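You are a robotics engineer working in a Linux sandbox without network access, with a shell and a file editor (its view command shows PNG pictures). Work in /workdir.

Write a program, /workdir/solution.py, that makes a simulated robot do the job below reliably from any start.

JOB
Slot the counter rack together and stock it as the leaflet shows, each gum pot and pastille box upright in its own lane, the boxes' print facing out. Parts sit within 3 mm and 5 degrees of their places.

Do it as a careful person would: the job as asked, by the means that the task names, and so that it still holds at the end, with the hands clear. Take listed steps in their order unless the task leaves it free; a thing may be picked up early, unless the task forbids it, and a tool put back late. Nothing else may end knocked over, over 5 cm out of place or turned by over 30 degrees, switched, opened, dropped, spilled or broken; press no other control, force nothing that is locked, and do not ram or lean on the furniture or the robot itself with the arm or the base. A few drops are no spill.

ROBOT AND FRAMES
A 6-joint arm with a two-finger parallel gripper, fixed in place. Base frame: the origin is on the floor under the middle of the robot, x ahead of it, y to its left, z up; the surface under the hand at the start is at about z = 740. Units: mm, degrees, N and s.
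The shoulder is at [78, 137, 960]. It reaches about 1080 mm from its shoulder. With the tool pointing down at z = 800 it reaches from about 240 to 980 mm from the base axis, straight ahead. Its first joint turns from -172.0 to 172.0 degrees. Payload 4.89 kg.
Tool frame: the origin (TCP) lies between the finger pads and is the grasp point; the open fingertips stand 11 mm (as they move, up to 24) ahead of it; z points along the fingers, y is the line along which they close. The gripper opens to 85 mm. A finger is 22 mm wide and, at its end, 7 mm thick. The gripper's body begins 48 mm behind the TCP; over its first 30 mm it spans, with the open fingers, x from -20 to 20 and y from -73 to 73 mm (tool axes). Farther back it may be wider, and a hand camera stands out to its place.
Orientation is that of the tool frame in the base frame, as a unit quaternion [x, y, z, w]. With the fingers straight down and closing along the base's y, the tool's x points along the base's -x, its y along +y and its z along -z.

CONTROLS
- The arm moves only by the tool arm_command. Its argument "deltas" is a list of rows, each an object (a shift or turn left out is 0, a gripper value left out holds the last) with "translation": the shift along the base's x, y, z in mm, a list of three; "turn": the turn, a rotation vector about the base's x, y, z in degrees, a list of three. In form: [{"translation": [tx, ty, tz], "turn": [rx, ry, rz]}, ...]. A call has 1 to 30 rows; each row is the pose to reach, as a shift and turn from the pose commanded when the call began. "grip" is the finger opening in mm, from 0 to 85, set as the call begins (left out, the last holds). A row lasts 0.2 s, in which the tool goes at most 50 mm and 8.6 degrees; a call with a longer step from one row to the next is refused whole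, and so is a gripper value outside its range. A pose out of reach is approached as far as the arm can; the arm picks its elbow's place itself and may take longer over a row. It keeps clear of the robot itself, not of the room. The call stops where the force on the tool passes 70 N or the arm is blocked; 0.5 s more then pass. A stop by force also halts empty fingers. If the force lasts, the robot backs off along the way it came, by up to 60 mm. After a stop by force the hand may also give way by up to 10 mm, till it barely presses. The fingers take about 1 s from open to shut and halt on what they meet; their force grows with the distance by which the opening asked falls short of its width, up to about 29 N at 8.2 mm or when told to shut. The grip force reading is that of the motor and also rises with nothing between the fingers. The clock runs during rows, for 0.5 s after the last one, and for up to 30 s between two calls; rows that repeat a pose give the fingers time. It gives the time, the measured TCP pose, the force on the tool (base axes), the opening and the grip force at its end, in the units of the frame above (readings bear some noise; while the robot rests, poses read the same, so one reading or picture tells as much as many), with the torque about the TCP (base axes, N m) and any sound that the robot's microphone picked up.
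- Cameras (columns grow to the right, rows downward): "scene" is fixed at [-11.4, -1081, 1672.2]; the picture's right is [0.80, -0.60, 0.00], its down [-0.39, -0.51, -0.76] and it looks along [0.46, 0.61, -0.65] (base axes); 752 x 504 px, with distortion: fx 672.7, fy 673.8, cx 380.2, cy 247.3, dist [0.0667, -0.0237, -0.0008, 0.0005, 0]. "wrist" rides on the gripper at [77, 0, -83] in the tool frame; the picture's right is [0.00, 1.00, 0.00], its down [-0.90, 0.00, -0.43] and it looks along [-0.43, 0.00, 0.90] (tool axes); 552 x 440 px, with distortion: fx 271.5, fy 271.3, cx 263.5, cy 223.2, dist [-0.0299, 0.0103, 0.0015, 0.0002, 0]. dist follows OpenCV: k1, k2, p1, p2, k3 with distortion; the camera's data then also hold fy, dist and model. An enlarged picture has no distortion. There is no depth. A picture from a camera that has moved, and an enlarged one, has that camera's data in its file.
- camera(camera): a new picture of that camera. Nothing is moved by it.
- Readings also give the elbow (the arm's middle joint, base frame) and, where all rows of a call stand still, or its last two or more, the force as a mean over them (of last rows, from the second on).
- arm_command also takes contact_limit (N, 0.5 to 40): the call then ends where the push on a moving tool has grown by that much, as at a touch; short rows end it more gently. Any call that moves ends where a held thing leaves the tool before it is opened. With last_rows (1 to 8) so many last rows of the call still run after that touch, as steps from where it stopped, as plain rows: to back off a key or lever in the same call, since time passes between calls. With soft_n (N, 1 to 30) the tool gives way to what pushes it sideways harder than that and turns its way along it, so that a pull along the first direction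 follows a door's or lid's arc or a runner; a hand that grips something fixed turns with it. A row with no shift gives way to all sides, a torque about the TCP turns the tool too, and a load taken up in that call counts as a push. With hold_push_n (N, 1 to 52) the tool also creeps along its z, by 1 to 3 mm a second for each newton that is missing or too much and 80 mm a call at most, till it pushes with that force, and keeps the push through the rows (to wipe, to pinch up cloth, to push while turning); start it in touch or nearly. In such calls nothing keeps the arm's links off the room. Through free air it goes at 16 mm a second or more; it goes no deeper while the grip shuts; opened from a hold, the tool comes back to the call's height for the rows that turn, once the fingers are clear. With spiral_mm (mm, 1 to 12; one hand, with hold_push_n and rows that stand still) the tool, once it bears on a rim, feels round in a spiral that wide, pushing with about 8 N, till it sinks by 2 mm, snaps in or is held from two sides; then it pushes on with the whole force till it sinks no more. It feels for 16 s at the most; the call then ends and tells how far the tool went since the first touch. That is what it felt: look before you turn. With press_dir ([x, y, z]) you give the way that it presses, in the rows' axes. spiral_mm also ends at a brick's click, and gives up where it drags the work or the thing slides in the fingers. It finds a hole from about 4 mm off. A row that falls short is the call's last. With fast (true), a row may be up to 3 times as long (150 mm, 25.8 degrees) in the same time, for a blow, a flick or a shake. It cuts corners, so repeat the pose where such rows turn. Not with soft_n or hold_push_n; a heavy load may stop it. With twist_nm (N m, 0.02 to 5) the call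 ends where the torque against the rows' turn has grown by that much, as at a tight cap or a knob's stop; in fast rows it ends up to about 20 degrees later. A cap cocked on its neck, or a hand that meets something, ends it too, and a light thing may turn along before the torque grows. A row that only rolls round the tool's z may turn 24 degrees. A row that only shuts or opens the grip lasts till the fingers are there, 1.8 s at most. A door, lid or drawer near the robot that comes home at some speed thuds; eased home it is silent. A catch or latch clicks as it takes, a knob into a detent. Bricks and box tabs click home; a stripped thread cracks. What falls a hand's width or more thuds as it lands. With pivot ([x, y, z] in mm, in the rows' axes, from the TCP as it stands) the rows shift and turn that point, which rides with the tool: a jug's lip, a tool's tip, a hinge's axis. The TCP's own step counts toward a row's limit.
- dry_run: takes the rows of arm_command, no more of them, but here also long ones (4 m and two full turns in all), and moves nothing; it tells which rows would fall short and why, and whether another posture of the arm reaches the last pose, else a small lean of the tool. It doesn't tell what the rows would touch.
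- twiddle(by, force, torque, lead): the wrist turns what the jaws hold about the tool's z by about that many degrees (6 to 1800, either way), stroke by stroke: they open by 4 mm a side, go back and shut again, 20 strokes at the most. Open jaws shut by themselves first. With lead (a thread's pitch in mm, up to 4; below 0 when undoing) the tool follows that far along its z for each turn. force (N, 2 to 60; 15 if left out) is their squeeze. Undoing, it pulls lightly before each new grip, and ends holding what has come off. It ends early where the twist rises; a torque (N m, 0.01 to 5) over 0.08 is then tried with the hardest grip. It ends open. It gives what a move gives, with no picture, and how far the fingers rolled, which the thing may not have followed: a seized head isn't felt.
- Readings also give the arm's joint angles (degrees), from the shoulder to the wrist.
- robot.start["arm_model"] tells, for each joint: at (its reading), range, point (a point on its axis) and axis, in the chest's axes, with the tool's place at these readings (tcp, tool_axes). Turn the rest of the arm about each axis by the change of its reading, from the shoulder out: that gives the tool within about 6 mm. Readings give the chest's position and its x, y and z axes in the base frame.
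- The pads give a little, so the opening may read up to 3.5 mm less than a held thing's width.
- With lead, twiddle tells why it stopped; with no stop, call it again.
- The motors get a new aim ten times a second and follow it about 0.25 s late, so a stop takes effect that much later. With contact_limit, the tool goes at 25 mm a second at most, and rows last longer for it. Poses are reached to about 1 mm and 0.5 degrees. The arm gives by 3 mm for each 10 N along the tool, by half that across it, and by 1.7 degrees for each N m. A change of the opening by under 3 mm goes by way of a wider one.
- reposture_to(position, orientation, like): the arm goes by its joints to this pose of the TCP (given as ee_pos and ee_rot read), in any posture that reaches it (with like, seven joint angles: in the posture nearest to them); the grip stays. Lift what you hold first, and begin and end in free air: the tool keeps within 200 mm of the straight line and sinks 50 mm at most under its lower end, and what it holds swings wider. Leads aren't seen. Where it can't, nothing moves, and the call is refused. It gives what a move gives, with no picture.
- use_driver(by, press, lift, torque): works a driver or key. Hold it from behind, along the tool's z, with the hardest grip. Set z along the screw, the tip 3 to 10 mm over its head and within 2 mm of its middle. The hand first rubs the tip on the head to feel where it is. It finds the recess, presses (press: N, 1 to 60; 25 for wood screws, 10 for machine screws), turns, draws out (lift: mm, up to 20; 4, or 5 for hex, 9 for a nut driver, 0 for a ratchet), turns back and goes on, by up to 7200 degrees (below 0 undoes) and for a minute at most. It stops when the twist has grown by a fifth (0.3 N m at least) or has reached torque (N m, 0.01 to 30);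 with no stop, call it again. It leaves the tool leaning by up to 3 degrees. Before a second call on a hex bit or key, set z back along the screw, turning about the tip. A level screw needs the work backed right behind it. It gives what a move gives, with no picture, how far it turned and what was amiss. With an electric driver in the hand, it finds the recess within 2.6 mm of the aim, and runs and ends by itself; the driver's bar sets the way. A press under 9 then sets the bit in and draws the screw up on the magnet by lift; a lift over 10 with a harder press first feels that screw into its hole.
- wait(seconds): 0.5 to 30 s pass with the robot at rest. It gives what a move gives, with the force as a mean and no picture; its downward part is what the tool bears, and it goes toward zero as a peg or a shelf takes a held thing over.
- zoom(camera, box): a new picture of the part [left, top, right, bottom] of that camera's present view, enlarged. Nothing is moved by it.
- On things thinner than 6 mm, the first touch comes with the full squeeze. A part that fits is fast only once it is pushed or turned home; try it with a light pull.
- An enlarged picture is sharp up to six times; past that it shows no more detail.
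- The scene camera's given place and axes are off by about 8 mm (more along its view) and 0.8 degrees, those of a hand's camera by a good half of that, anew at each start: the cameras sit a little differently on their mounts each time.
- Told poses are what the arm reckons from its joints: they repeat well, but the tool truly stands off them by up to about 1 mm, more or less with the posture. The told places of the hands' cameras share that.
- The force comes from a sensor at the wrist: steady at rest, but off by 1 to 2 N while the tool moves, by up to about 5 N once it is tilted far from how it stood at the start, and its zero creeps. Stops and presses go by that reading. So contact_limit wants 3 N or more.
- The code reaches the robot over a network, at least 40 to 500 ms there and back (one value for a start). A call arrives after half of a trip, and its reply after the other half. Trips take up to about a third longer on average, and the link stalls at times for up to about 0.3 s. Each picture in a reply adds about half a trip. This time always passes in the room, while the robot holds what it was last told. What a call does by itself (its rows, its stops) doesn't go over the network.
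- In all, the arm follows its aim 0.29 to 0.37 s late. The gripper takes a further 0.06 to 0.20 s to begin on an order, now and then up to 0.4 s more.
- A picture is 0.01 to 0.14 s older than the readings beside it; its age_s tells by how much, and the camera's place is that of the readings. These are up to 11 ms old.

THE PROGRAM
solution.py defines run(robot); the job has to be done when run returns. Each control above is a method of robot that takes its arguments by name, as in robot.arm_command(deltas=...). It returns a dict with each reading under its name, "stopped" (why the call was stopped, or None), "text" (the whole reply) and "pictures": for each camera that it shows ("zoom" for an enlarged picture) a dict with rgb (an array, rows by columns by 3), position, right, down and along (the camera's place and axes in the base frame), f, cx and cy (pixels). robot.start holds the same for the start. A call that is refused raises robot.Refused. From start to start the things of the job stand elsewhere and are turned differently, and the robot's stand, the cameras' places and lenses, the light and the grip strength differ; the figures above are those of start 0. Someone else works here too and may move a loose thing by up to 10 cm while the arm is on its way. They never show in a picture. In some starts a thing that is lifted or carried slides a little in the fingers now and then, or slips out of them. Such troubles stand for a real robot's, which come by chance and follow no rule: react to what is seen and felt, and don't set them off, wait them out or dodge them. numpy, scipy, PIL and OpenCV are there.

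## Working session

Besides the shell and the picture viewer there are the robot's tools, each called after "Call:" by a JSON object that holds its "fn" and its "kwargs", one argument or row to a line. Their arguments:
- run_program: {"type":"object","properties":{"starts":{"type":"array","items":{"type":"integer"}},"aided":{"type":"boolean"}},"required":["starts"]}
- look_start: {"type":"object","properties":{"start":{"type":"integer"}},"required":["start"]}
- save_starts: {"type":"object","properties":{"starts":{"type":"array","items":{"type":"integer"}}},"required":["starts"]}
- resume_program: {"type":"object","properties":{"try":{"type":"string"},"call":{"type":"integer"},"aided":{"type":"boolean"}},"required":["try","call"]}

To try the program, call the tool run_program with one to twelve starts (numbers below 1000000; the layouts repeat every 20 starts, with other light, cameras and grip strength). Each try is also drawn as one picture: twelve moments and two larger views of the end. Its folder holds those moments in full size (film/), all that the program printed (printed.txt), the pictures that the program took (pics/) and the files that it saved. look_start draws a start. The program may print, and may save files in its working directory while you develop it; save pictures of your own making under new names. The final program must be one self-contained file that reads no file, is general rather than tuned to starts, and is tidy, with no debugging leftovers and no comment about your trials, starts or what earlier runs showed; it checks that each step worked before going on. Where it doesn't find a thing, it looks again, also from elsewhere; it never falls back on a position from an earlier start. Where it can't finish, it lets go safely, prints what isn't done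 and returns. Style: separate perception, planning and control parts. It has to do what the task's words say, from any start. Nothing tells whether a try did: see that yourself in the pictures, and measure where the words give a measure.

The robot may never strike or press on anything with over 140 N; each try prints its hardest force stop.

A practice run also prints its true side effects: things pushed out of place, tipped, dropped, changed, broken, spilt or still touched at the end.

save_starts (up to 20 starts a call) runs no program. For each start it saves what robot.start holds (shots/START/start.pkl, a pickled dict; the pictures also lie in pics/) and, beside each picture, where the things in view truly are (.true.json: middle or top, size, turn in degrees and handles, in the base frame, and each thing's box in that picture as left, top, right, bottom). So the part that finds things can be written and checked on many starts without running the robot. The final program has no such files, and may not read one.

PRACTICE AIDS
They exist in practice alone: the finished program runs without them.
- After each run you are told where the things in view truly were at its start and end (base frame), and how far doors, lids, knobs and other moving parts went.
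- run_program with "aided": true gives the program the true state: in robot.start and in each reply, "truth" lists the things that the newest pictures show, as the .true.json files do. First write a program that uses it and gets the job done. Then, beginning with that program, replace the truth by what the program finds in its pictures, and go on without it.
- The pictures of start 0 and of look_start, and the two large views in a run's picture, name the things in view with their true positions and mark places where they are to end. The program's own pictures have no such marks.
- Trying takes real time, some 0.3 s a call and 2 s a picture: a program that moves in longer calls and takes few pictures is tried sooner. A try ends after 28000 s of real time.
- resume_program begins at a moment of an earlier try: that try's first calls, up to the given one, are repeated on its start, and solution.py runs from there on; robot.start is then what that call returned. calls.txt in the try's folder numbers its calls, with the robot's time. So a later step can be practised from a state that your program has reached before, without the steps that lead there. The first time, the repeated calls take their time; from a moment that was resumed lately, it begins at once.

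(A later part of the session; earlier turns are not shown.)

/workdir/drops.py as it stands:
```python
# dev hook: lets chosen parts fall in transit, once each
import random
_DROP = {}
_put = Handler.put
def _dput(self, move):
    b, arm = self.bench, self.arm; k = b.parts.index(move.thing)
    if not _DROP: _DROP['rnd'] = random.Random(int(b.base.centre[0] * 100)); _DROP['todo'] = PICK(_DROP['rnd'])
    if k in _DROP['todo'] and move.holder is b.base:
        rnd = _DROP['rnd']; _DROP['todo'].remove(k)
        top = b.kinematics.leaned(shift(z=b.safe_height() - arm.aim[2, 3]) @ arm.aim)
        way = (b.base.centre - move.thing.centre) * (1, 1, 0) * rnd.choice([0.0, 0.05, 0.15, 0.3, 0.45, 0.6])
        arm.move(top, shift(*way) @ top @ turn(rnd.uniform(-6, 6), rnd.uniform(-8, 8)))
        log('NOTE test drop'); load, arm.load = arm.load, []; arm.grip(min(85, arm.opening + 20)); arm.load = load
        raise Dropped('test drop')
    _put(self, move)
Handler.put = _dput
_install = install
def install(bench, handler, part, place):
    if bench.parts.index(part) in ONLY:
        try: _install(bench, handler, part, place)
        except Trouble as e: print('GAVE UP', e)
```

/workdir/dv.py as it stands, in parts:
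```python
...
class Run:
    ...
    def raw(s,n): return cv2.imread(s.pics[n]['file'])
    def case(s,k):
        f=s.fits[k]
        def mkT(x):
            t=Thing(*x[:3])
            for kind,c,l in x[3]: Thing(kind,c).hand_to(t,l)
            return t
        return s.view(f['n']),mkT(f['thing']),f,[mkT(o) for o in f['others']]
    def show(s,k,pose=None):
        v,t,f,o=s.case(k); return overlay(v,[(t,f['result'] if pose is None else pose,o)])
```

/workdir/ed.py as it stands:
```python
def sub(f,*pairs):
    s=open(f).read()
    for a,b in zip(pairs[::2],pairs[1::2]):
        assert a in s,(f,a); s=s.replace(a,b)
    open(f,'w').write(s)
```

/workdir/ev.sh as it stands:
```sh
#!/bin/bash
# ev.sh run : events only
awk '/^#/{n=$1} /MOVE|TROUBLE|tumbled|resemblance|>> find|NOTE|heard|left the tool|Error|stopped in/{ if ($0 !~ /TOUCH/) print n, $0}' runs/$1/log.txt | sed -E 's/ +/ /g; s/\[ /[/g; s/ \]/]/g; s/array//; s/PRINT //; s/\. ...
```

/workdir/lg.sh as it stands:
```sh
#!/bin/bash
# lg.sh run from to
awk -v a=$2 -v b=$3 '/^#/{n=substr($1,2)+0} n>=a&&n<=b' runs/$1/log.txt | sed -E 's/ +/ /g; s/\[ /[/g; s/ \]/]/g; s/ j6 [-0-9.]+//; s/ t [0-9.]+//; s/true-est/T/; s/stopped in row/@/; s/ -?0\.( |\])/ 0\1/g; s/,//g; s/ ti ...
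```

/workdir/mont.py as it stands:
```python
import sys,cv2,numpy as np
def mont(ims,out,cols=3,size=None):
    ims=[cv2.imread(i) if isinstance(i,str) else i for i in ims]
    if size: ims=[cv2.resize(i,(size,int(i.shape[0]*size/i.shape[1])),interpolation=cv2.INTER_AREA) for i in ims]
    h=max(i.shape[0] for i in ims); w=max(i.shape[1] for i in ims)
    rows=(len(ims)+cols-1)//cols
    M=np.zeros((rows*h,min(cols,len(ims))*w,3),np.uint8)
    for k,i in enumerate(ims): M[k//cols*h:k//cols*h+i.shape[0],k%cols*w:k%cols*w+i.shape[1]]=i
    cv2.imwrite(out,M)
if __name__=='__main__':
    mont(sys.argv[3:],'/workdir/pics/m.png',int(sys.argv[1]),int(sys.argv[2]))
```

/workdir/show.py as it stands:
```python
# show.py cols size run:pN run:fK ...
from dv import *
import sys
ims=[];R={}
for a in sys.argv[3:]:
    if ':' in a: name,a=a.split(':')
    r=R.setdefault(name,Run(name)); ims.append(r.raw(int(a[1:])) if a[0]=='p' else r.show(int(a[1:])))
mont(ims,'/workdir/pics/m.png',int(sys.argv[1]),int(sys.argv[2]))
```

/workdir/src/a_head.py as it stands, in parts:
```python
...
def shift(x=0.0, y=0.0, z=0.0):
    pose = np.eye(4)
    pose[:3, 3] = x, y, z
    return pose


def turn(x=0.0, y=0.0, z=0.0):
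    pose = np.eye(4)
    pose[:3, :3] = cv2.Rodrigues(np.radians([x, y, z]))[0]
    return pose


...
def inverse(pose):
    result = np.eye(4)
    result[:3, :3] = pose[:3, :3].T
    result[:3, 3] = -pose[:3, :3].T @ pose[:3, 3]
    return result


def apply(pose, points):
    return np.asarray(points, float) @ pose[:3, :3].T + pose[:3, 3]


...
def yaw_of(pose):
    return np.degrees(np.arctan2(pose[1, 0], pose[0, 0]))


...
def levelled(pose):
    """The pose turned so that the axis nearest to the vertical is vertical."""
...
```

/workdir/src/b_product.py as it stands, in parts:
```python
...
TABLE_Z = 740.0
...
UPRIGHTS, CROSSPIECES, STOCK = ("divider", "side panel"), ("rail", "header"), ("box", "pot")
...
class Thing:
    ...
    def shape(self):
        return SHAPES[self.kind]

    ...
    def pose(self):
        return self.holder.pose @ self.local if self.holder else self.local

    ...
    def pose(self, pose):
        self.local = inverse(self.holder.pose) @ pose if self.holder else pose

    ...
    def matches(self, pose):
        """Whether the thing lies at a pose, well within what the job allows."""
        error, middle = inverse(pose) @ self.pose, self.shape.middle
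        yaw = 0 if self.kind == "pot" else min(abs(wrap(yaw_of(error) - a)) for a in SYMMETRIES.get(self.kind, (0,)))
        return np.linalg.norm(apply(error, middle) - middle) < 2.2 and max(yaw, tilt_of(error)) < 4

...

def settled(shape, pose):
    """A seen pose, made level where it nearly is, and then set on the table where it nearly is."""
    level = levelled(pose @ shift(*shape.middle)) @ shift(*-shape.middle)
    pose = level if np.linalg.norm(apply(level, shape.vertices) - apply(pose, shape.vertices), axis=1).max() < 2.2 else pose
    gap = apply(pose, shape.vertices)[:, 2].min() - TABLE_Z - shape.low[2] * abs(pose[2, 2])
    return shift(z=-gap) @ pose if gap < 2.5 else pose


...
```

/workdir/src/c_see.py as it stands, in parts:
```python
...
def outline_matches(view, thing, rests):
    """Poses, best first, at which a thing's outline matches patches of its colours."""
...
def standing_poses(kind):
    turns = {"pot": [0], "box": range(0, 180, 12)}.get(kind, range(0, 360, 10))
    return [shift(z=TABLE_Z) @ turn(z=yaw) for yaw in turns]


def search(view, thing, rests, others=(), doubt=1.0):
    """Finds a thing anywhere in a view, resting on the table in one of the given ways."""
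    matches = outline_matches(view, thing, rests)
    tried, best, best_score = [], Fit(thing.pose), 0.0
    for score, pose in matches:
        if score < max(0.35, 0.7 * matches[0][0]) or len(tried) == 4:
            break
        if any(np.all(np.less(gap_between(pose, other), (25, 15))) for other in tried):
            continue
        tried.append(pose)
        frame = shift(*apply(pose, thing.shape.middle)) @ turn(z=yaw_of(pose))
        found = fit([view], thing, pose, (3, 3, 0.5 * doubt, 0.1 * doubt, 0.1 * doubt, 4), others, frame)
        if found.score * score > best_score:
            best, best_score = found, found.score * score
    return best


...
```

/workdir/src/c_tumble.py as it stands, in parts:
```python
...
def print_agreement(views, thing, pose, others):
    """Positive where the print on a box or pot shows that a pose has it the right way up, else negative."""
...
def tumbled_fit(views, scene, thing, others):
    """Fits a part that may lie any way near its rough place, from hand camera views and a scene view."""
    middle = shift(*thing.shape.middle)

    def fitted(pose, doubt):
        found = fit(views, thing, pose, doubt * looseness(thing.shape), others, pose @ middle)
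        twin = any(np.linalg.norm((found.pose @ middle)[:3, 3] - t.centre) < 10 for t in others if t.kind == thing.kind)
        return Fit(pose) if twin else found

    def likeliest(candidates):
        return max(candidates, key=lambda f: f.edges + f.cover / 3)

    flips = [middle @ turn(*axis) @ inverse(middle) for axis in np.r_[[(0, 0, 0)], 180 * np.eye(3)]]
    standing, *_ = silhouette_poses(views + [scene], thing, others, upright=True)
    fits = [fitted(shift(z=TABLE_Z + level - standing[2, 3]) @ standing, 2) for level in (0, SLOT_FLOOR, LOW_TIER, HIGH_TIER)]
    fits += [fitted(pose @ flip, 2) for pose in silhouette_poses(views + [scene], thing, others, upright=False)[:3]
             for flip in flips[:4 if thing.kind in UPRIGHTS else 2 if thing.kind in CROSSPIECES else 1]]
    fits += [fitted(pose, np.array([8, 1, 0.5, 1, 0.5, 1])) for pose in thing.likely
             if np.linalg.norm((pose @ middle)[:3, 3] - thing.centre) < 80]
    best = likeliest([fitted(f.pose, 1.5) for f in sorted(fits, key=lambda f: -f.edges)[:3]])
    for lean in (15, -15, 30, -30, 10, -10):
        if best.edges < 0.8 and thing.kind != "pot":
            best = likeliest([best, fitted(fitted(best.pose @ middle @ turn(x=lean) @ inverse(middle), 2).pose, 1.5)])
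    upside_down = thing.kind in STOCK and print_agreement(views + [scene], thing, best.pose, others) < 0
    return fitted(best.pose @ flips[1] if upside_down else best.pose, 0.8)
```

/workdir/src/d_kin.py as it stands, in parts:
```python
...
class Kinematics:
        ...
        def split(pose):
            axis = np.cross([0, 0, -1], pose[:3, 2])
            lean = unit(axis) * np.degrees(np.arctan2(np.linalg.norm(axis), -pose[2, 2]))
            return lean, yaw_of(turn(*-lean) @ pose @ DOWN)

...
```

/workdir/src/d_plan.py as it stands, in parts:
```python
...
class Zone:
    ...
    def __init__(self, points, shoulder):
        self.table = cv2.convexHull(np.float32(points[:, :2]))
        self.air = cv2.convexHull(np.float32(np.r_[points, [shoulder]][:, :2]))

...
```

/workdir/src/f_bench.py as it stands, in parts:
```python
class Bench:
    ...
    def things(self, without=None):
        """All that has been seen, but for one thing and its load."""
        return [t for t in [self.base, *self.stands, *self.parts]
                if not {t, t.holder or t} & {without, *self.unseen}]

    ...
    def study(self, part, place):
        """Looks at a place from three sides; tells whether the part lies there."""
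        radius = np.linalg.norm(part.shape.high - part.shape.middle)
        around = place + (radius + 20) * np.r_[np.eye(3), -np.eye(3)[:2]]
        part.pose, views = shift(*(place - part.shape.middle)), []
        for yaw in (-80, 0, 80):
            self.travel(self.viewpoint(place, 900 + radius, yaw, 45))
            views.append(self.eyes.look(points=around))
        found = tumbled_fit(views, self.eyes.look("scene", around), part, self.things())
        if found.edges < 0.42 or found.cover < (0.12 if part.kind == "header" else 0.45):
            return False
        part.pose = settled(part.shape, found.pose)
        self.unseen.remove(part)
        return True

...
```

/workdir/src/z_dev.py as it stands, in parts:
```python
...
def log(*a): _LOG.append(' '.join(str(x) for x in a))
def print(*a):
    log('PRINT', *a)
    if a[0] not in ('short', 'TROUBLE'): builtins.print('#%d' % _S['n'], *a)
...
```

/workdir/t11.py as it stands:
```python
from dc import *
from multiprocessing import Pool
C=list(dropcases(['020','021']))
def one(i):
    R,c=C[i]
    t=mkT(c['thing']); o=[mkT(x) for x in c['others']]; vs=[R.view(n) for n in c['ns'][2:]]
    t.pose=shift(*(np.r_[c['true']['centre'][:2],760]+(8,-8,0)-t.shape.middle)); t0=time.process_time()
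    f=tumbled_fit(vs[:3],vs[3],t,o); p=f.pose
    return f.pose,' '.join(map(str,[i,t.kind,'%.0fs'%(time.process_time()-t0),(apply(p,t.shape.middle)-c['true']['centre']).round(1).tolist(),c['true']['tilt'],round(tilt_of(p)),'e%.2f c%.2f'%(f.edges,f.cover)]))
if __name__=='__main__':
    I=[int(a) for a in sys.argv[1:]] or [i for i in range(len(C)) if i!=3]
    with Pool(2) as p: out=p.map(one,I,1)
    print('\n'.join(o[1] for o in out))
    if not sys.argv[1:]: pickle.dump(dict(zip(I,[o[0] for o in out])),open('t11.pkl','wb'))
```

```bash
cd /workdir; ./ev.sh 026_start100 120 | grep -v "test drop\|resemb\|>> find\|thud\|0>0 base"; echo; ./ev.sh 026_start108 120 | grep -v "test drop\|resemb\|thud\|0>0 base"; grep "search.*orange" runs/026_start108/log.txt; grep -h resemb runs/026*/log.txt | awk '{printf $3" "}'
```

```text
#27 arm 1 {'grip': 63.6} t 63.5 [693.8, -224.6, 985.5] F [-0.5, -0.1, 0.1] w 63.2 0.0 j6 26.4 mean force: [-0.27, -0.04,
#37 = tumbled_fit (([715.67, -237.72, 755.84]), 90, 'e0.96 c0.84')
#37 = MOVE purple box tilt 90>90 None lean 0>0 w46 [754 -247 756.] [519 -434 756.]
#54 = MOVE purple box tilt 90>0 None lean 38>52 w46 [490 -406 756.] [490 -406 740.]
#103 arm 1 {'grip': 64.0} t 225.6 [644.7, -10.2, 985.2] F [-0.6, -0.1, -0.4] w 64.4 0.1 j6 -57.4 mean force: [-0.3, -0.1
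#113 = tumbled_fit (([574.34, 105.09, 756.04]), 91, 'e0.90 c0.85')
#113 = MOVE red box tilt 90>0 None lean 38>52 w46 [552 72 756.] [550 134 740.]
#161 arm 1 {'grip': 64.0} t 338.4 [643.5, 270.4, 984.8] F [-0.7, -0.4, 0.4] w 64.4 0.2 j6 -9.3 mean force: [-0.7, -0.32,
#171 = tumbled_fit (([683.92, 235.77, 768.85]), 90, 'e0.56 c0.70')
#171 = MOVE orange box tilt 90>90 None lean 4>0 w46 [720 219 769.] [707 238 756.]
#175 TROUBLE take the orange box is not where it was
#185 = tumbled_fit (([684.12, 235.69, 768.26]), 89, 'e0.56 c0.70')
#185 = MOVE orange box tilt 89>90 None lean 4>1 w46 [720 218 769.] [707 238 756.]
#189 TROUBLE take the orange box is not where it was
#199 = tumbled_fit (([683.38, 234.92, 769.99]), 90, 'e0.50 c0.67')
#199 = MOVE orange box tilt 90>90 None lean 0>0 w46 [719 218 770.] [707 238 756.]
#208 TROUBLE take the fingers did not get hold of the orange box
#218 = tumbled_fit (([682.05, 232.94, 769.86]), 90, 'e0.51 c0.67')
#218 = MOVE orange box tilt 90>90 None lean 0>0 w46 [718 216 770.] [707 238 756.]
#227 TROUBLE take the fingers did not get hold of the orange box
#237 = tumbled_fit (([684.32, 237.17, 762.85]), 90, 'e0.88 c0.91')
#237 = MOVE orange box tilt 90>90 None lean 0>0 w32 [720 220 763.] [707 238 763.]
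#253 = MOVE orange box tilt 90>0 None lean 45>45 w32 [669 224 763.] [669 224 740.]
#301 arm 1 {'grip': 58.4} t 644.0 [538.6, -469.5, 976.3] F [-1.2, 0.0, -0.3] w 58.4 0.0 j6 8.2 mean force: [-1.07, 0.03,
#311 = tumbled_fit (([502.9 , -442.11, 740.85]), 1, 'e0.82 c0.88')
#354 = tumbled_fit (([591.16, -316.16, 760.97]), 90, 'e0.42 c0.79')
#354 = MOVE green pot tilt 90>90 None lean 20>2 w40 [556 -319 760.] [515 -431 760.]
#370 = MOVE green pot tilt 90>0 None lean 45>45 w40 [489 -406 760.] [489 -406 738.]
#419 arm 1 {'grip': 58.4} t 879.2 [460.0, -480.0, 975.9] F [-1.8, -0.9, -0.7] w 58.4 0.0 j6 7.7 mean force: [-1.73, -0.6
#429 = tumbled_fit (([441.64, -440.78, 760.03]), 89, 'e0.66 c0.89')
#429 = MOVE pink pot tilt 89>0 None lean 45>44 w40 [429 -408 761.] [429 -406 738.]

 >> find brown base
#25 arm 1 {'grip': 64.0} t 59.5 [703.1, 185.5, 985.2] F [-0.8, -0.1, -0.3] w 63.6 0.0 j6 37.8 mean force: [-0.52, 0.18, 
#25 >> find purple box
#35 = tumbled_fit (([739.19, 205.26, 762.87]), 90, 'e0.86 c0.89')
#35 = MOVE purple box tilt 90>90 None lean 0>0 w32 [776 221 763.] [758 231 763.]
#52 = MOVE purple box tilt 90>0 None lean 45>45 w32 [720 218 763.] [720 218 740.]
#54 >> find orange box
#64 = tumbled_fit (([1068.65, 65.46, 819.3]), 167, 'e0.05 c0.01')
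#71 = tumbled_fit (([960.2 , -19.76, 794.]), 18, 'e0.34 c0.18')
#78 = tumbled_fit (([960.84, -40.69, 787.9]), 27, 'e0.25 c0.19')
#88 = tumbled_fit (([1118.46, 80.71, 771.76]), 52, 'e0.15 c0.02')
#95 = tumbled_fit (([928.72, -34.33, 886.28]), 157, 'e0.48 c0.16')
#102 = tumbled_fit (([904.64, -150.19, 863.72]), 171, 'e0.16 c0.12')
#112 = tumbled_fit (([1016.61, 217.73, 759.38]), 2, 'e0.32 c0.61')
#119 = tumbled_fit (([1090.26, -83.58, 791.28]), 46, 'e0.31 c0.18')
#126 = tumbled_fit (([887.95, -238.11, 782.51]), 91, 'e0.33 c0.12')
#133 = tumbled_fit (([859.88, -252.04, 883.83]), 163, 'e0.27 c0.15')
#140 = tumbled_fit (([547.05, 63 , 763.19]), 77, 'e0.13 c0.09')
#150 = tumbled_fit (([1161.94, -30.93, 825.92]), 91, 'e0.10 c0.04')
#157 = tumbled_fit (([1105.87, -273.18, 817.35]), 133, 'e0.39 c0.30')
#164 = tumbled_fit (([661.27, -106.71, 774.37]), 71, 'e0.31 c0.31')
#164 = refresh NOTE moved
#164 TROUBLE take things were moved
#164 = MOVE purple box tilt 90>0 None lean 45>45 w32 [720 218 763.] [720 218 740.]
#213 arm 1 {'grip': 64.0} t 511.1 [720.8, 5.5, 1027.3] F [0.2, 0.0, 0.4] w 64.0 0.2 j6 43.6 mean force: [0.1, -0.03, 0.1
#213 >> find red box
#223 = tumbled_fit (([696.01, -15.53, 781.01]), 90, 'e0.95 c0.97')
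#223 = MOVE red box tilt 90>0 None lean 45>45 w32 [690 -55 781.] [750 219 740.]
#261 >> find orange box
#271 = tumbled_fit (([1034.32, -116.55, 813.55]), 133, 'e0.17 c0.38')
#278 = tumbled_fit (([1028.59, -95.8 , 883.16]), 139, 'e0.44 c0.73')
#289 arm 1 {'grip': 57.7} t 682.1 [447.5, -434.1, 995.6] F [0.5, -0.2, -0.3] w 58.1 0.0 j6 0.4 mean force: [0.23, -0.16,
#289 >> find blue pot
#299 = tumbled_fit (([428.13, -444.72, 759.79]), 89, 'e0.62 c0.91')
#299 = MOVE blue pot tilt 89>90 None lean 0>2 w40 [398 -462 761.] [474 -437 760.]
#309 arm 18 t 713.5 [400.2, -459.5, 954.5] F [0.3, 0.1, 0.5] w 35.5 0.0 j6 -97.2 stopped in row 8: the held thing left t
#309 TROUBLE put the blue pot slipped out of the fingers
#309 >> find blue pot
#319 = tumbled_fit (([446.7 , -453.69, 758.09]), 86, 'e0.66 c0.89')
#319 = MOVE blue pot tilt 86>90 None lean 20>16 w40 [414 -467 762.] [474 -437 760.]
#336 = MOVE blue pot tilt 90>0 None lean 45>45 w40 [450 -411 760.] [450 -411 738.]
#386 arm 1 {'grip': 58.1} t 869.6 [644.6, -424.3, 994.8] F [0.5, -0.3, -0.2] w 58.5 0.0 j6 14.2 mean force: [0.49, -0.31
#386 >> find green pot
#396 = tumbled_fit (([674.49, -407.43, 740.75]), 1, 'e0.82 c0.76')
#429 arm 1 {'grip': 57.7} t 951.7 [504.8, -420.0, 995.1] F [0.6, -0.2, 0.1] w 58.1 0.0 j6 15.1 mean force: [0.79, -0.48,
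#429 >> find pink pot
#439 = tumbled_fit (([521.43, -370.12, 761.23]), 90, 'e0.67 c0.88')
#439 = MOVE pink pot tilt 90>90 None lean 0>5 w40 [541 -340 760.] [507 -374 760.]
#456 = MOVE pink pot tilt 90>0 None lean 45>45 w40 [480 -351 760.] [480 -351 738.]
#460 TROUBLE take the pink pot is not where it was
#460 >> find pink pot
#470 = tumbled_fit (([569.89, -425.2 , 760.47]), 89, 'e0.74 c0.89')
#470 = MOVE pink pot tilt 89>0 None lean 45>44 w40 [543 -403 760.] [510 -411 738.]
#540 >> find orange box
#550 = tumbled_fit (([1049.83, -73.59, 827.56]), 140, 'e0.21 c0.39')
#557 = tumbled_fit (([1085.31, -219.93, 821.54]), 37, 'e0.37 c0.36')
#564 = tumbled_fit (([936.39, -43.53, 846.95]), 148, 'e0.26 c0.15')
#574 = tumbled_fit (([1064.05, 100.02, 843.54]), 150, 'e0.09 c0.01')
#581 = tumbled_fit (([875.49, -328.72, 780.94]), 94, 'e0.24 c0.10')
#588 = tumbled_fit (([902.25, -149.78, 782.36]), 2, 'e0.15 c0.11')
#598 = tumbled_fit (([939.28, -4.61, 908.65]), 157, 'e0.46 c0.30')
#605 = tumbled_fit (([883.1 , -242.51, 805.56]), 26, 'e0.22 c0.11')
#615 = tumbled_fit (([1156.75, -132.55, 763.2]), 41, 'e0.25 c0.32')
#622 = tumbled_fit (([1164.02, -294.44, 756.52]), 45, 'e0.13 c0.31')
    search5 orange box [408. 183. 742.] e1.00 c0.97 
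    search18 orange box [991. 233. 740.] e0.59 c0.85 true-est [-211.1 -118.7   -0.1] yaw 36.9 tilt 0/0.0
0.87 0.9 0.87 0.8 0.68 0.51 0.92 0.87 0.82 0.06 0.48 0.7 
```

```bash
cd /workdir && cat > t19.py <<'E'
import glob,re,numpy as np,collections
D=collections.defaultdict(list)
for f in glob.glob('runs/0[12]*/log.txt'):
    on=False
    for l in open(f):
        on|='mount_corr' in l
        m=re.search(r'(search\d+|fit\d+ follow) \S+ (.*?) \[.* e(\d\.\d+) c(\d\.\d+) true-est \[(.*)\]',l)
        if m and on: D[m[1][:3],m[2],bool(np.abs(np.array(m[5].split(),float)).max()<5)].append((float(m[3]),float(m[4])))
for k in sorted(D):
    X=np.array(D[k]); p=[0,1,5,50] if k[2] else [50,90,100]; print(k,len(X),'e',np.percentile(X[:,0],p).round(2),'c',np.percentile(X[:,1],p).round(2),'s',np.percentile(X.prod(1),p).round(2))
E
python3 t19.py; ./lg.sh 026_start108 448 460 | cut -c1-130; python3 show.py 3 400 026_start108:p443 p450 p458 026_start100:p165 p167 p348
```

```text
('fit', 'base', True) 1259 e [0.36 0.38 0.5  0.67] c [0.45 0.51 0.57 0.75] s [0.2  0.24 0.3  0.5 ]
('fit', 'box', False) 10 e [0.5  0.58 0.99] c [0.64 0.85 0.93] s [0.32 0.5  0.92]
('fit', 'box', True) 455 e [0.45 0.49 0.61 0.96] c [0.54 0.62 0.67 0.89] s [0.25 0.31 0.42 0.84]
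('fit', 'divider', False) 2 e [0.29 0.29 0.29] c [0.99 1.   1.  ] s [0.28 0.28 0.28]
('fit', 'divider', True) 9 e [0.92 0.92 0.92 0.92] c [0.97 0.97 0.97 0.99] s [0.89 0.89 0.9  0.91]
('fit', 'panel stand', False) 3 e [0.85 0.93 0.95] c [0.99 0.99 0.99] s [0.84 0.89 0.9 ]
('fit', 'panel stand', True) 376 e [0.52 0.57 0.72 0.81] c [0.63 0.63 0.76 0.88] s [0.33 0.39 0.49 0.71]
('fit', 'pot', False) 7 e [0.33 0.54 0.57] c [0.55 0.72 0.74] s [0.22 0.37 0.38]
('fit', 'pot', True) 462 e [0.42 0.52 0.6  0.77] c [0.34 0.68 0.77 0.87] s [0.24 0.34 0.49 0.66]
('fit', 'rail stand', False) 1 e [0.87 0.87 0.87] c [0.6 0.6 0.6] s [0.52 0.52 0.52]
('fit', 'rail stand', True) 328 e [0.74 0.74 0.77 0.84] c [0.43 0.48 0.6  0.66] s [0.34 0.41 0.48 0.54]
('sea', 'base', True) 86 e [0.46 0.47 0.52 0.66] c [0.45 0.49 0.54 0.64] s [0.21 0.24 0.3  0.43]
('sea', 'box', False) 15 e [0.43 0.76 0.76] c [0.68 0.79 0.85] s [0.32 0.59 0.6 ]
('sea', 'box', True) 215 e [0.49 0.49 0.51 0.87] c [0.58 0.62 0.67 0.88] s [0.28 0.32 0.34 0.77]
('sea', 'panel stand', False) 8 e [0.12 0.4  0.66] c [0.53 0.63 0.78] s [0.06 0.27 0.51]
('sea', 'panel stand', True) 51 e [0.35 0.44 0.66 0.84] c [0.63 0.63 0.66 0.78] s [0.22 0.27 0.47 0.66]
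('sea', 'pot', False) 4 e [0.55 0.57 0.57] c [0.66 0.67 0.67] s [0.36 0.38 0.38]
('sea', 'pot', True) 259 e [0.42 0.5  0.56 0.74] c [0.59 0.62 0.72 0.85] s [0.29 0.38 0.42 0.62]
('sea', 'rail stand', False) 9 e [0.85 0.91 0.91] c [0.73 0.82 0.82] s [0.61 0.75 0.75]
('sea', 'rail stand', True) 93 e [0.69 0.71 0.74 0.8 ] c [0.49 0.49 0.53 0.64] s [0.41 0.41 0.44 0.51]
#448 arm 5 {'cont': 12} [538.7 -343.9 788.7] F [0.1 -0.4 -0.6] w 39.6 10.3 
>> put pink pot
#449 arm 19 [494.3 -340.1 957.2] F [0.7 -0.2 -0.4] w 39.6 9.6 
#450 zoom wrist [0 0 552 440]
 = refresh False
>> insert pink pot
#451 arm 30 {'cont': 6} [483.5 -352.1 816.6] F [0.7 -0.6 -0.2] w 39.6 10.2 
#452 arm 1 {'cont': 6} [483.7 -352.3 815.5] F [0.6 0.1 -0.5] w 39.6 9.6 
#453 arm 12 [483.8 -351.9 793.4] F [0.4 -0.5 -0.3] w 39.6 10.2 mean force: [0.79 -0.36 -0.4]
>> sink pink pot
#454 arm 18 {'cont': 4} [484.1 -352.3 775.0] F [0.6 -0.2 0.8] w 39.6 9.8 @ 14: TOUCH
#455 arm 1 {'grip': 44.7} [484.1 -352.3 775.0] F [0.6 0.0 0.3] w 44.8 0.0 mean force: [0.53 -0.12 0.35]
#456 arm 5 [486.3 -349.5 820.2] F [0.5 -0.1 0.0] w 44.8 0.1 
 = MOVE pink pot tilt 90>0 None lean 45>45 w40 [480. -351. 760.] [480. -351. 738.]
>> take pink pot
#457 arm 13 {'grip': 52.7} [474.4 -346.4 951.6] F [-0.3 -0.2 0.5] w 52.9 0.0 
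#458 zoom wrist [0 0 552 440]
 fit122 refit wood rail stand [0.11 0.84 -0.14 -0.07 0.03 0.01] e0.83 c0.70 T [0.4 1.7 0.1] yaw 0.2
 fit123 refit wood rail stand [0.11 0.84 -0.14 -0.07 0.03 0.01] e0.81 c0.70 T [0.4 1.7 0.1] yaw 0.2
 = refresh False
#459 arm 6 [474.4 -346.4 815.7] F [-0.6 -0.3 0.6] w 52.9 0.0 
#460 zoom wrist [196 91 326 259]
 fit124 follow pink pot [1.81 0.51 0 -0. 0 -1.57] e0.21 c0.33 T [-1. 1.5 -79.9] yaw 1.5 tilt 90/90.0
PRINT TROUBLE take the pink pot is not where it was
>> find pink potTraceback (most recent call last):
  File "/workdir/show.py", line 7, in <module>
    r=R.setdefault(name,Run(name)); ims.append(r.raw(int(a[1:])) if a[0]=='p' else r.show(int(a[1:])))
                                               ~~~~~^^^^^^^^^^^^
  File "/workdir/dv.py", line 33, in raw
    def raw(s,n): return cv2.imread(s.pics[n]['file'])
                                    ~~~~~~^^^
KeyError: 165
```

```bash
cd /workdir && ./lg.sh 026_start108 439 447 | cut -c1-150 | tail -12; python3 show.py 4 320 026_start108:p447 p450 p458 p438
```

```text
#441 zoom wrist [0 0 552 440]
 fit118 refit wood rail stand [0.67 0.26 -0.04 -0.04 -0.01 0.04] e0.83 c0.66 T [-0.2 2.2 0] yaw 0.2
 fit119 refit wood rail stand [0.69 0.26 -0.04 -0.04 -0.01 0.04] e0.82 c0.66 T [-0.2 2.2 0] yaw 0.2
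 fit120 follow pink pot [0.26 -0.16 0 -0. 0 -0.12] e0.76 c0.89 T [0.5 -0.9 0.1] yaw 1.6 tilt 90/90.4
 = refresh False
#442 arm 5 [539.1 -343.0 820.0] F [1.1 -0.7 0.6] w 52.9 0.2 
#443 zoom wrist [195 150 325 312]
 fit121 follow pink pot [0.08 -0.45 0 0. 0 0.45] e0.65 c0.78 T [0.5 -0.9 0.5] yaw 1.0 tilt 90/90.4
#444 arm 1 [538.5 -343.9 809.1] F [0.6 -0.5 0.2] w 52.9 0.1 
#445 arm 9 {'cont': 5} [538.4 -343.8 775.0] F [0.9 0.0 0.7] w 52.9 0.0 
#446 arm 1 {'grip': 35.2} [538.4 -343.8 775.2] F [1.1 -0.1 1.1] w 39.6 9.0 mean force: [0.65 -0.16 1.11]
#447 zoom wrist [91 0 429 371]
```

View /workdir/pics/m.png

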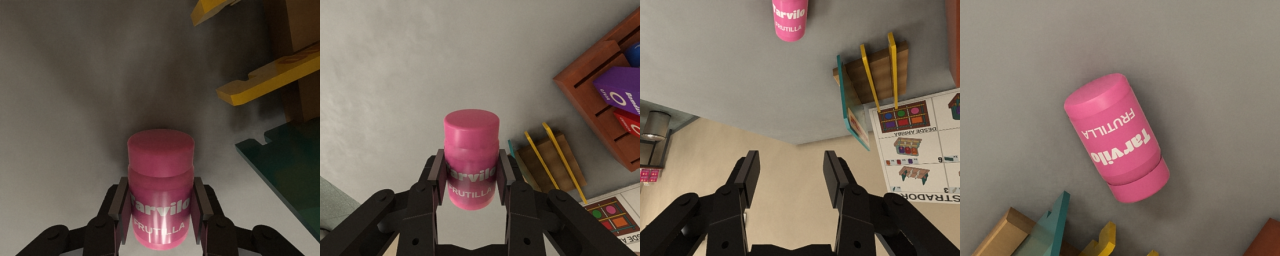

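```bash
cd /workdir && grep -n "search\|zoom" runs/026_start108/log.txt | sed -n 18,40p | cut -c1-120; cat > t20.py <<'E'
from dv import *
R=Run('026_start108'); v,t,f,o=R.case(18); print([round(s,2) for s,_ in outline_matches(v,t,standing_poses('box'))[:3]])
mont([R.show(18),R.raw(274)],'pics/m.png',2,520)
E
python3 t20.py
```

```text
25:    search13 brown base [ 651. -128.  739.] e0.82 c1.00 true-est [1.  2.8 0.7] yaw 0.6 tilt 0/0.4
28:#12 zoom wrist [0, 0, 552, 440]
29:    search14 wood panel stand [590.  65. 740.] e0.86 c0.80 true-est [0.9 1.1 0.5] yaw 0.1 tilt 0/0.1
30:    search16 purple box [703. 202. 740.] e0.76 c0.81 true-est [ 1.9  0.3 -0. ] yaw 0.8 tilt 0/0.1
31:    search17 red box [776. 120. 740.] e0.87 c0.93 true-est [1.3 0.9 0.2] yaw 1.0 tilt 0/0.1
32:    search18 orange box [991. 233. 740.] e0.59 c0.85 true-est [-211.1 -118.7   -0.1] yaw 36.9 tilt 0/0.0
34:#14 zoom wrist [0, 0, 552, 440]
35:    search22 wood rail stand [ 710. -322.  740.] e0.93 c0.73 true-est [0.4 2.6 0. ] yaw 0.2 tilt 0/0.1
36:    search23 blue pot [ 447. -435.  740.] e0.84 c0.91 true-est [ 0.3  0.9 -0.2] yaw -2.2 tilt 0/0.0
37:    search24 green pot [ 639. -665.  740.] e0.79 c0.84 true-est [ 1.4  2.  -0. ] yaw 40.6 tilt 0/0.0
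38:    search25 pink pot [ 441. -543.  740.] e0.79 c0.86 true-est [ 0.5  1.2 -0.3] yaw -24.8 tilt 0/0.0
42:#16 zoom wrist [0, 0, 552, 440]
48:#18 zoom wrist [195, 155, 325, 285]
53:#22 zoom wrist [91, 0, 429, 371]
60:#27 zoom wrist [0, 0, 552, 440]
61:#28 zoom scene [0, 0, 752, 504]
63:#30 zoom wrist [188, 134, 331, 271]
65:#32 zoom wrist [186, 132, 333, 272]
67:#34 zoom wrist [187, 133, 334, 272]
68:#35 zoom scene [123, 288, 253, 418]
74:#38 zoom wrist [0, 0, 552, 440]
79:#40 zoom wrist [195, 143, 325, 327]
84:#44 zoom wrist [91, 0, 429, 371]
[0.43, 0.42, 0.41]Traceback (most recent call last):
  File "/workdir/t20.py", line 3, in <module>
    mont([R.show(18),R.raw(274)],'pics/m.png',2,520)
                     ~~~~~^^^^^
  File "/workdir/dv.py", line 33, in raw
    def raw(s,n): return cv2.imread(s.pics[n]['file'])
                                    ~~~~~~^^^
KeyError: 274
```

View /workdir/pics/m.png

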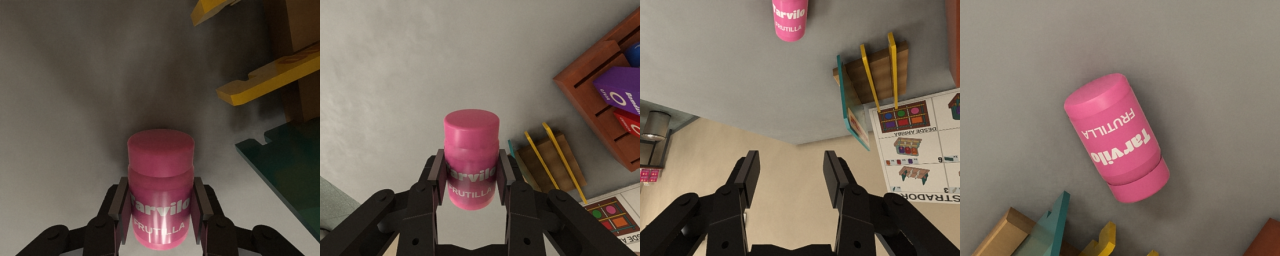

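```bash
cd /workdir && cat > t20.py <<'E'
from dv import *
import re
from multiprocessing import Pool
def one(d):
    R=Run(d[5:]); out=[]
    for l in open(d+'/log.txt'):
        if 'take' in l: break
        m=re.search(r'search(\d+) (\S+) (box|pot) \[.* e(\d\.\d+) c(\d\.\d+) true-est \[(.*)\]',l)
        if m:
            v,t,f,o=R.case(int(m[1])); M=outline_matches(v,t,standing_poses(t.kind))
            out.append((np.abs(np.array(m[6].split(),float)).max()<10,M[0][0] if M else 0,float(m[4]),float(m[5]),d[5:],int(m[1]),m[2]))
    return out
if __name__=='__main__':
    A=sum(Pool(2).map(one,sorted(glob.glob('runs/01[6-9]*')+glob.glob('runs/02[0-16]*'))),[])
    T=sorted(a for a in A if a[0]); print(len(T),[(round(a[1],2),a[2],a[3]) for a in T[:12]]); print([(round(a[1],2),*a[2:]) for a in A if not a[0]])
    R=Run('026_start108'); mont([R.show(18),R.raw(275)],'pics/m.png',2,520)
E
time python3 t20.py
```

```text
multiprocessing.pool.RemoteTraceback: 
"""
Traceback (most recent call last):
  File "/workdir/t20.py", line 5, in one
    R=Run(d[5:]); out=[]
  File "/workdir/dv.py", line 26, in __init__
    s.dir=glob.glob('/workdir/runs/'+name)[-1]; L=pickle.load(open(s.dir+'/log.pkl','rb')); s.fits=L['fits']
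                                                              ~~~~^^^^^^^^^^^^^^^^^^^^^^^
FileNotFoundError: [Errno 2] No such file or directory: '/workdir/runs/018_start15/log.pkl'
"""

The above exception was the direct cause of the following exception:

Traceback (most recent call last):
  File "/workdir/t20.py", line 14, in <module>
    A=sum(Pool(2).map(one,sorted(glob.glob('runs/01[6-9]*')+glob.glob('runs/02[0-16]*'))),[])
          ~~~~~~~~~~~^^^^^^^^^^^^^^^^^^^^^^^^^^^^^^^^^^^^^^^^^^^^^^^^^^^^^^^^^^^^^^^^^^^^
FileNotFoundError: [Errno 2] No such file or directory: '/workdir/runs/018_start15/log.pkl'

real	0m5.562s
user	0m9.633s
sys	0m0.660s
```

View /workdir/pics/m.png

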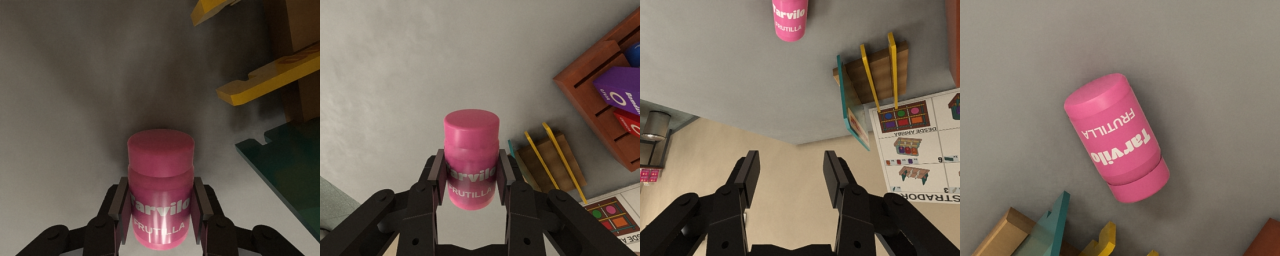

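```bash
cd /workdir && sed -i "s|    R=Run(d\[5:\]); out=\[\]|    if not os.path.exists(d+'/log.pkl'): return []\n    R=Run(d[5:]); out=[]|; s|R.raw(275)|R.raw(min(R.pics,key=lambda n:abs(n-275)))|" t20.py && python3 t20.py 2>&1 | tail -4 | sed 's/np.float32//g'
```

```text
161 [(0.36, 0.53, 0.72), (0.36, 0.77, 0.73), (0.44, 0.81, 0.96), (0.45, 0.67, 0.83), (0.45, 0.57, 0.86), (0.5, 0.69, 0.61), (0.5, 0.71, 0.62), (0.51, 0.67, 0.88), (0.53, 0.59, 0.7), (0.61, 0.66, 0.7), (0.61, 1.0, 0.86), (0.61, 1.0, 0.88)]
[(0.41, 0.21, 0.56, '017_start15', 18, 'orange'), (0.44, 0.42, 0.69, '017_start18', 25, 'orange'), (0.44, 0.41, 0.66, '020_start3', 18, 'orange'), (0.4, 0.29, 0.55, '021_start15', 18, 'orange'), (0.45, 0.33, 0.68, '021_start18', 25, 'orange'), (0.43, 0.5, 0.67, '021_start8', 30, 'orange'), (0.43, 0.59, 0.85, '026_start108', 18, 'orange')]
```

```bash
cd /workdir && python3 - <<'E'
from ed import sub
sub('src/c_see.py','if score < max(0.35, 0.7 * matches[0][0]) or len(tried) == 4:','if score < max(0.55 if thing.kind == "box" else 0.35, 0.7 * matches[0][0]) or len(tried) == 4:')
sub('src/c_tumble.py','''    upside_down = thing.kind in STOCK and print_agreement(views + [scene], thing, best.pose, others) < 0
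    return fitted(best.pose @ flips[1] if upside_down else best.pose, 0.8)''','''    if thing.kind == "box":
        poses = [levelled(best.pose @ middle @ turn(z=roll)) @ inverse(middle) for roll in (0, 90)]
        best = likeliest([best] + [fitted(fitted(shift(z=-height_of(thing.shape, p)) @ p, 3).pose, 1.5) for p in poses])
    upside_down = thing.kind in STOCK and print_agreement(views + [scene], thing, best.pose, others) < 0
    best = fitted(best.pose @ flips[1] if upside_down else best.pose, 0.8)
    if thing.kind == "pot":
        best.pose = best.pose @ turn(z=yaw_of(best.pose.T[:, 2:]))
    return best


def plausible(found, thing, others):
    """Whether a fit of a fallen part shows enough of it, and has it resting on something."""
    edges, cover = {"box": (0.62, 0.6), "pot": (0.36, 0.65), "header": (0.42, 0.12)}.get(thing.kind, (0.42, 0.45))
    outside = apply(found.pose, np.r_[thing.shape.points, thing.shape.skin])
    gap = cKDTree(np.concatenate([t.surface for t in others])).query(outside)[0].min()
    return found.edges > edges and found.cover > cover and min(gap, height_of(thing.shape, found.pose)) < 4''')
sub('src/b_product.py','''def settled(shape, pose):''','''def height_of(shape, pose):
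    """How far a shape is above the table."""
    return apply(pose, shape.vertices)[:, 2].min() - TABLE_Z - shape.low[2] * abs(pose[2, 2])


def settled(shape, pose):''','''    gap = apply(pose, shape.vertices)[:, 2].min() - TABLE_Z - shape.low[2] * abs(pose[2, 2])
''','''    gap = height_of(shape, pose)
''')
sub('src/f_bench.py','''        if found.edges < 0.42 or found.cover < (0.12 if part.kind == "header" else 0.45):
''','''        if not plausible(found, part, self.things()):
''')
sub('t11.py',"'e%.2f c%.2f'%(f.edges,f.cover)]","'e%.2f c%.2f'%(f.edges,f.cover),'' if plausible(f,t,o) else 'IMPLAUSIBLE']")
E
python3 t11.py | sed 's/, / /g' | paste - - | cut -c1-150
cat > pick2.py <<'E'
ONLY = range(7)
def PICK(rnd): return [rnd.choice([0, 1]), rnd.choice([2, 3]), rnd.choice([4, 5])]
E
./build.sh "pick2.py drops.py"
```

```text
0 box 7s [-0.1 0.3 0.7] 90 90 e0.93 c0.84 	1 pot 6s [0.1 -0.2 1.0] 90 90 e0.66 c0.92 
2 box 6s [-0.1 0.0 0.7] 90 90 e0.96 c0.86 	4 box 7s [-0.3 -0.8 0.7] 90 90 e0.86 c0.95 
5 pot 5s [1.0 -0.3 1.3] 0 2 e0.85 c0.89 	6 divider 11s [-0.8 -0.7 0.3] 41 41 e0.79 c0.96 
7 rail 9s [-0.4 -0.6 0.4] 0 0 e0.91 c0.88 	8 box 7s [0.9 -0.5 0.5] 90 90 e0.91 c0.82 
9 pot 6s [-0.4 -0.1 1.6] 90 89 e0.54 c0.91 	10 box 7s [0.4 -0.9 0.6] 90 90 e0.97 c0.87 
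11 box 7s [-0.0 -0.2 0.3] 90 90 e1.00 c0.90 	12 pot 6s [0.2 -1.1 1.9] 0 2 e0.81 c0.89 
13 divider 13s [0.0 -0.6 0.3] 68 68 e0.75 c0.87 	14 rail 9s [0.2 -0.3 0.5] 104 102 e0.88 c0.78 
15 divider 11s [-1.7 -0.5 0.5] 0 0 e0.86 c0.56 	16 rail 10s [-1.5 -0.1 1.1] 90 90 e0.82 c0.82 
17 side panel 14s [-0.9 -0.5 0.4] 64 64 e0.74 c0.96 	18 header 10s [-0.9 0.1 0.7] 77 77 e0.90 c0.69 
19 divider 11s [0.3 0.5 -0.1] 78 79 e0.92 c0.95 	20 rail 10s [0.2 0.3 0.4] 0 0 e0.90 c0.74 
21 side panel 12s [-0.1 0.6 0.1] 92 92 e0.85 c0.98 	22 header 15s [0.1 0.0 0.3] 0 0 e0.49 c0.19 
23 divider 9s [1.3 1.0 -0.7] 41 41 e0.91 c0.98 	24 rail 9s [0.7 0.4 -0.9] 0 0 e0.93 c0.83 
25 side panel 11s [0.6 -0.4 -0.3] 0 0 e0.81 c0.87 	26 header 10s [1.3 -0.2 -0.9] 102 102 e0.86 c0.78 
27 divider 12s [0.3 -0.4 1.0] 90 90 e0.94 c0.99 	28 rail 11s [0.5 0.1 0.8] 90 91 e0.80 c0.84 
29 side panel 14s [0.9 0.3 0.4] 96 96 e0.81 c0.98 	30 header 15s [0.8 0.1 -0.1] 5 6 e0.77 c0.26 
31 divider 10s [-0.2 0.6 0.3] 61 62 e0.92 c0.96 	32 rail 10s [0.0 0.8 0.5] 0 0 e0.92 c0.85 
33 header 11s [-0.2 0.3 0.1] 103 103 e0.86 c0.75 	
```

Call:
{"fn": "run_program", "kwargs": {
  "starts": [103,105],
  "aided": true
}}

```text
start 103: the program ran to its end; ended at 1720 s after 826 calls; force stops 0; side effects: none; picture: runs/027_start103/film.png
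truly, at the start (base frame, mm): rack base middle [551.0, -124.0, 761.0], turned -84.0 degrees; side panel middle [565.0, 186.0, 795.0], turned 16.0 degrees; lane divider middle [586.0, 113.0, 778.0], turned 16.0 degrees; lane divider middle [575.0, 150.0, 778.0], turned 16.0 degrees; side panel middle [596.0, 77.0, 795.0], turned 16.0 degrees; price rail middle [490.0, -335.0, 762.0], turned 32.0 degrees; price rail middle [510.0, -367.0, 762.0], turned 32.0 degrees; header board middle [530.0, -400.0, 813.0], turned 32.0 degrees; gum pot middle [579.0, -567.0, 775.0], turned 59.0 degrees; gum pot middle [804.0, -174.0, 775.0], turned -48.0 degrees; gum pot middle [728.0, -501.0, 775.0], turned -130.0 degrees; pastille box middle [389.0, 191.0, 780.0], turned 82.0 degrees; pastille box middle [704.0, 26.0, 780.0], turned 49.0 degrees; pastille box middle [724.0, 307.0, 780.0], turned 155.0 degrees; grooved stand middle [581.0, 132.0, 749.0], turned -74.0 degrees
truly, at the end (base frame, mm): rack base middle [553.0, -124.0, 761.0], turned -83.0 degrees; side panel middle [564.0, -221.0, 795.0], turned 7.0 degrees; lane divider middle [540.0, 24.0, 753.0], turned 6.0 degrees; lane divider middle [556.0, -157.0, 778.0], turned 6.0 degrees; side panel middle [570.0, 42.0, 764.0], turned -173.0 degrees; price rail middle [554.0, -124.0, 797.0], turned -84.0 degrees; price rail middle [496.0, -109.0, 777.0], turned 82.0 degrees; header board middle [605.0, -119.0, 848.0], turned -83.0 degrees; gum pot middle [579.0, -567.0, 775.0], turned 59.0 degrees; gum pot middle [804.0, -174.0, 775.0], turned -48.0 degrees; gum pot middle [728.0, -501.0, 775.0], turned -130.0 degrees; pastille box middle [389.0, 191.0, 780.0], turned 82.0 degrees; pastille box middle [773.0,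 15.0, 780.0], turned 1.0 degrees; pastille box middle [724.0, 307.0, 780.0], turned 155.0 degrees; grooved stand middle [512.0, -371.0, 749.0], turned -58.0 degrees; grooved stand middle [580.0, 133.0, 749.0], turned -74.0 degrees
#39 GAVE UP there is no way to bring the white divider to its place
#127 GAVE UP there is no way to bring the teal side panel to its place
#797 GAVE UP the yellow rail slipped out of the fingers
#826 Not done: white divider, teal side panel, yellow rail, purple box, red box, orange box, blue pot, green pot, pink pot

start 105: the program ran to its end; ended at 1791 s after 868 calls; force stops 0; side effects: none; picture: runs/027_start105/film.png
truly, at the start (base frame, mm): rack base middle [606.0, -167.0, 761.0], turned 156.0 degrees; side panel middle [626.0, 132.0, 795.0], turned 1.0 degrees; lane divider middle [628.0, 56.0, 778.0], turned 1.0 degrees; lane divider middle [627.0, 94.0, 778.0], turned 1.0 degrees; side panel middle [628.0, 18.0, 795.0], turned 1.0 degrees; price rail middle [756.0, -336.0, 762.0], turned -7.0 degrees; price rail middle [751.0, -374.0, 762.0], turned -7.0 degrees; header board middle [746.0, -412.0, 813.0], turned -7.0 degrees; gum pot middle [870.0, -592.0, 775.0], turned 175.0 degrees; gum pot middle [478.0, -449.0, 775.0], turned -61.0 degrees; gum pot middle [849.0, -516.0, 775.0], turned 31.0 degrees; pastille box middle [840.0, -92.0, 780.0], turned 3.0 degrees; pastille box middle [773.0, 198.0, 780.0], turned -17.0 degrees; pastille box middle [861.0, 47.0, 780.0], turned 97.0 degrees; grooved stand middle [627.0, 75.0, 749.0], turned -89.0 degrees
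truly, at the end (base frame, mm): rack base middle [607.0, -167.0, 761.0], turned 156.0 degrees; side panel middle [643.0, -54.0, 742.0], turned -1.0 degrees; lane divider middle [637.0, -181.0, 778.0], turned -114.0 degrees; lane divider middle [577.0, -154.0, 778.0], turned -114.0 degrees; side panel middle [695.0, -207.0, 795.0], turned -114.0 degrees; price rail middle [606.0, -168.0, 797.0], turned -24.0 degrees; price rail middle [627.0, 62.0, 762.0], turned -180.0 degrees; header board middle [585.0, -215.0, 848.0], turned -25.0 degrees; gum pot middle [870.0, -592.0, 775.0], turned 175.0 degrees; gum pot middle [478.0, -449.0, 775.0], turned -61.0 degrees; gum pot middle [849.0, -516.0, 775.0], turned 31.0 degrees; pastille box middle [840.0, -92.0, 780.0], turned 3.0 degrees; pastille box middle [773.0, 198.0, 780.0], turned -17.0 degrees; pastille box middle [861.0, 47.0, 780.0], turned 97.0 degrees; grooved stand middle [627.0, 81.0, 749.0], turned -90.0 degrees; grooved stand middle [751.0, -374.0, 749.0], turned -97.0 degrees
#129 GAVE UP there is no way to bring the teal side panel to its place
#839 GAVE UP the yellow rail did not go in
#868 Not done: teal side panel, yellow rail, purple box, red box, orange box, blue pot, green pot, pink pot
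```

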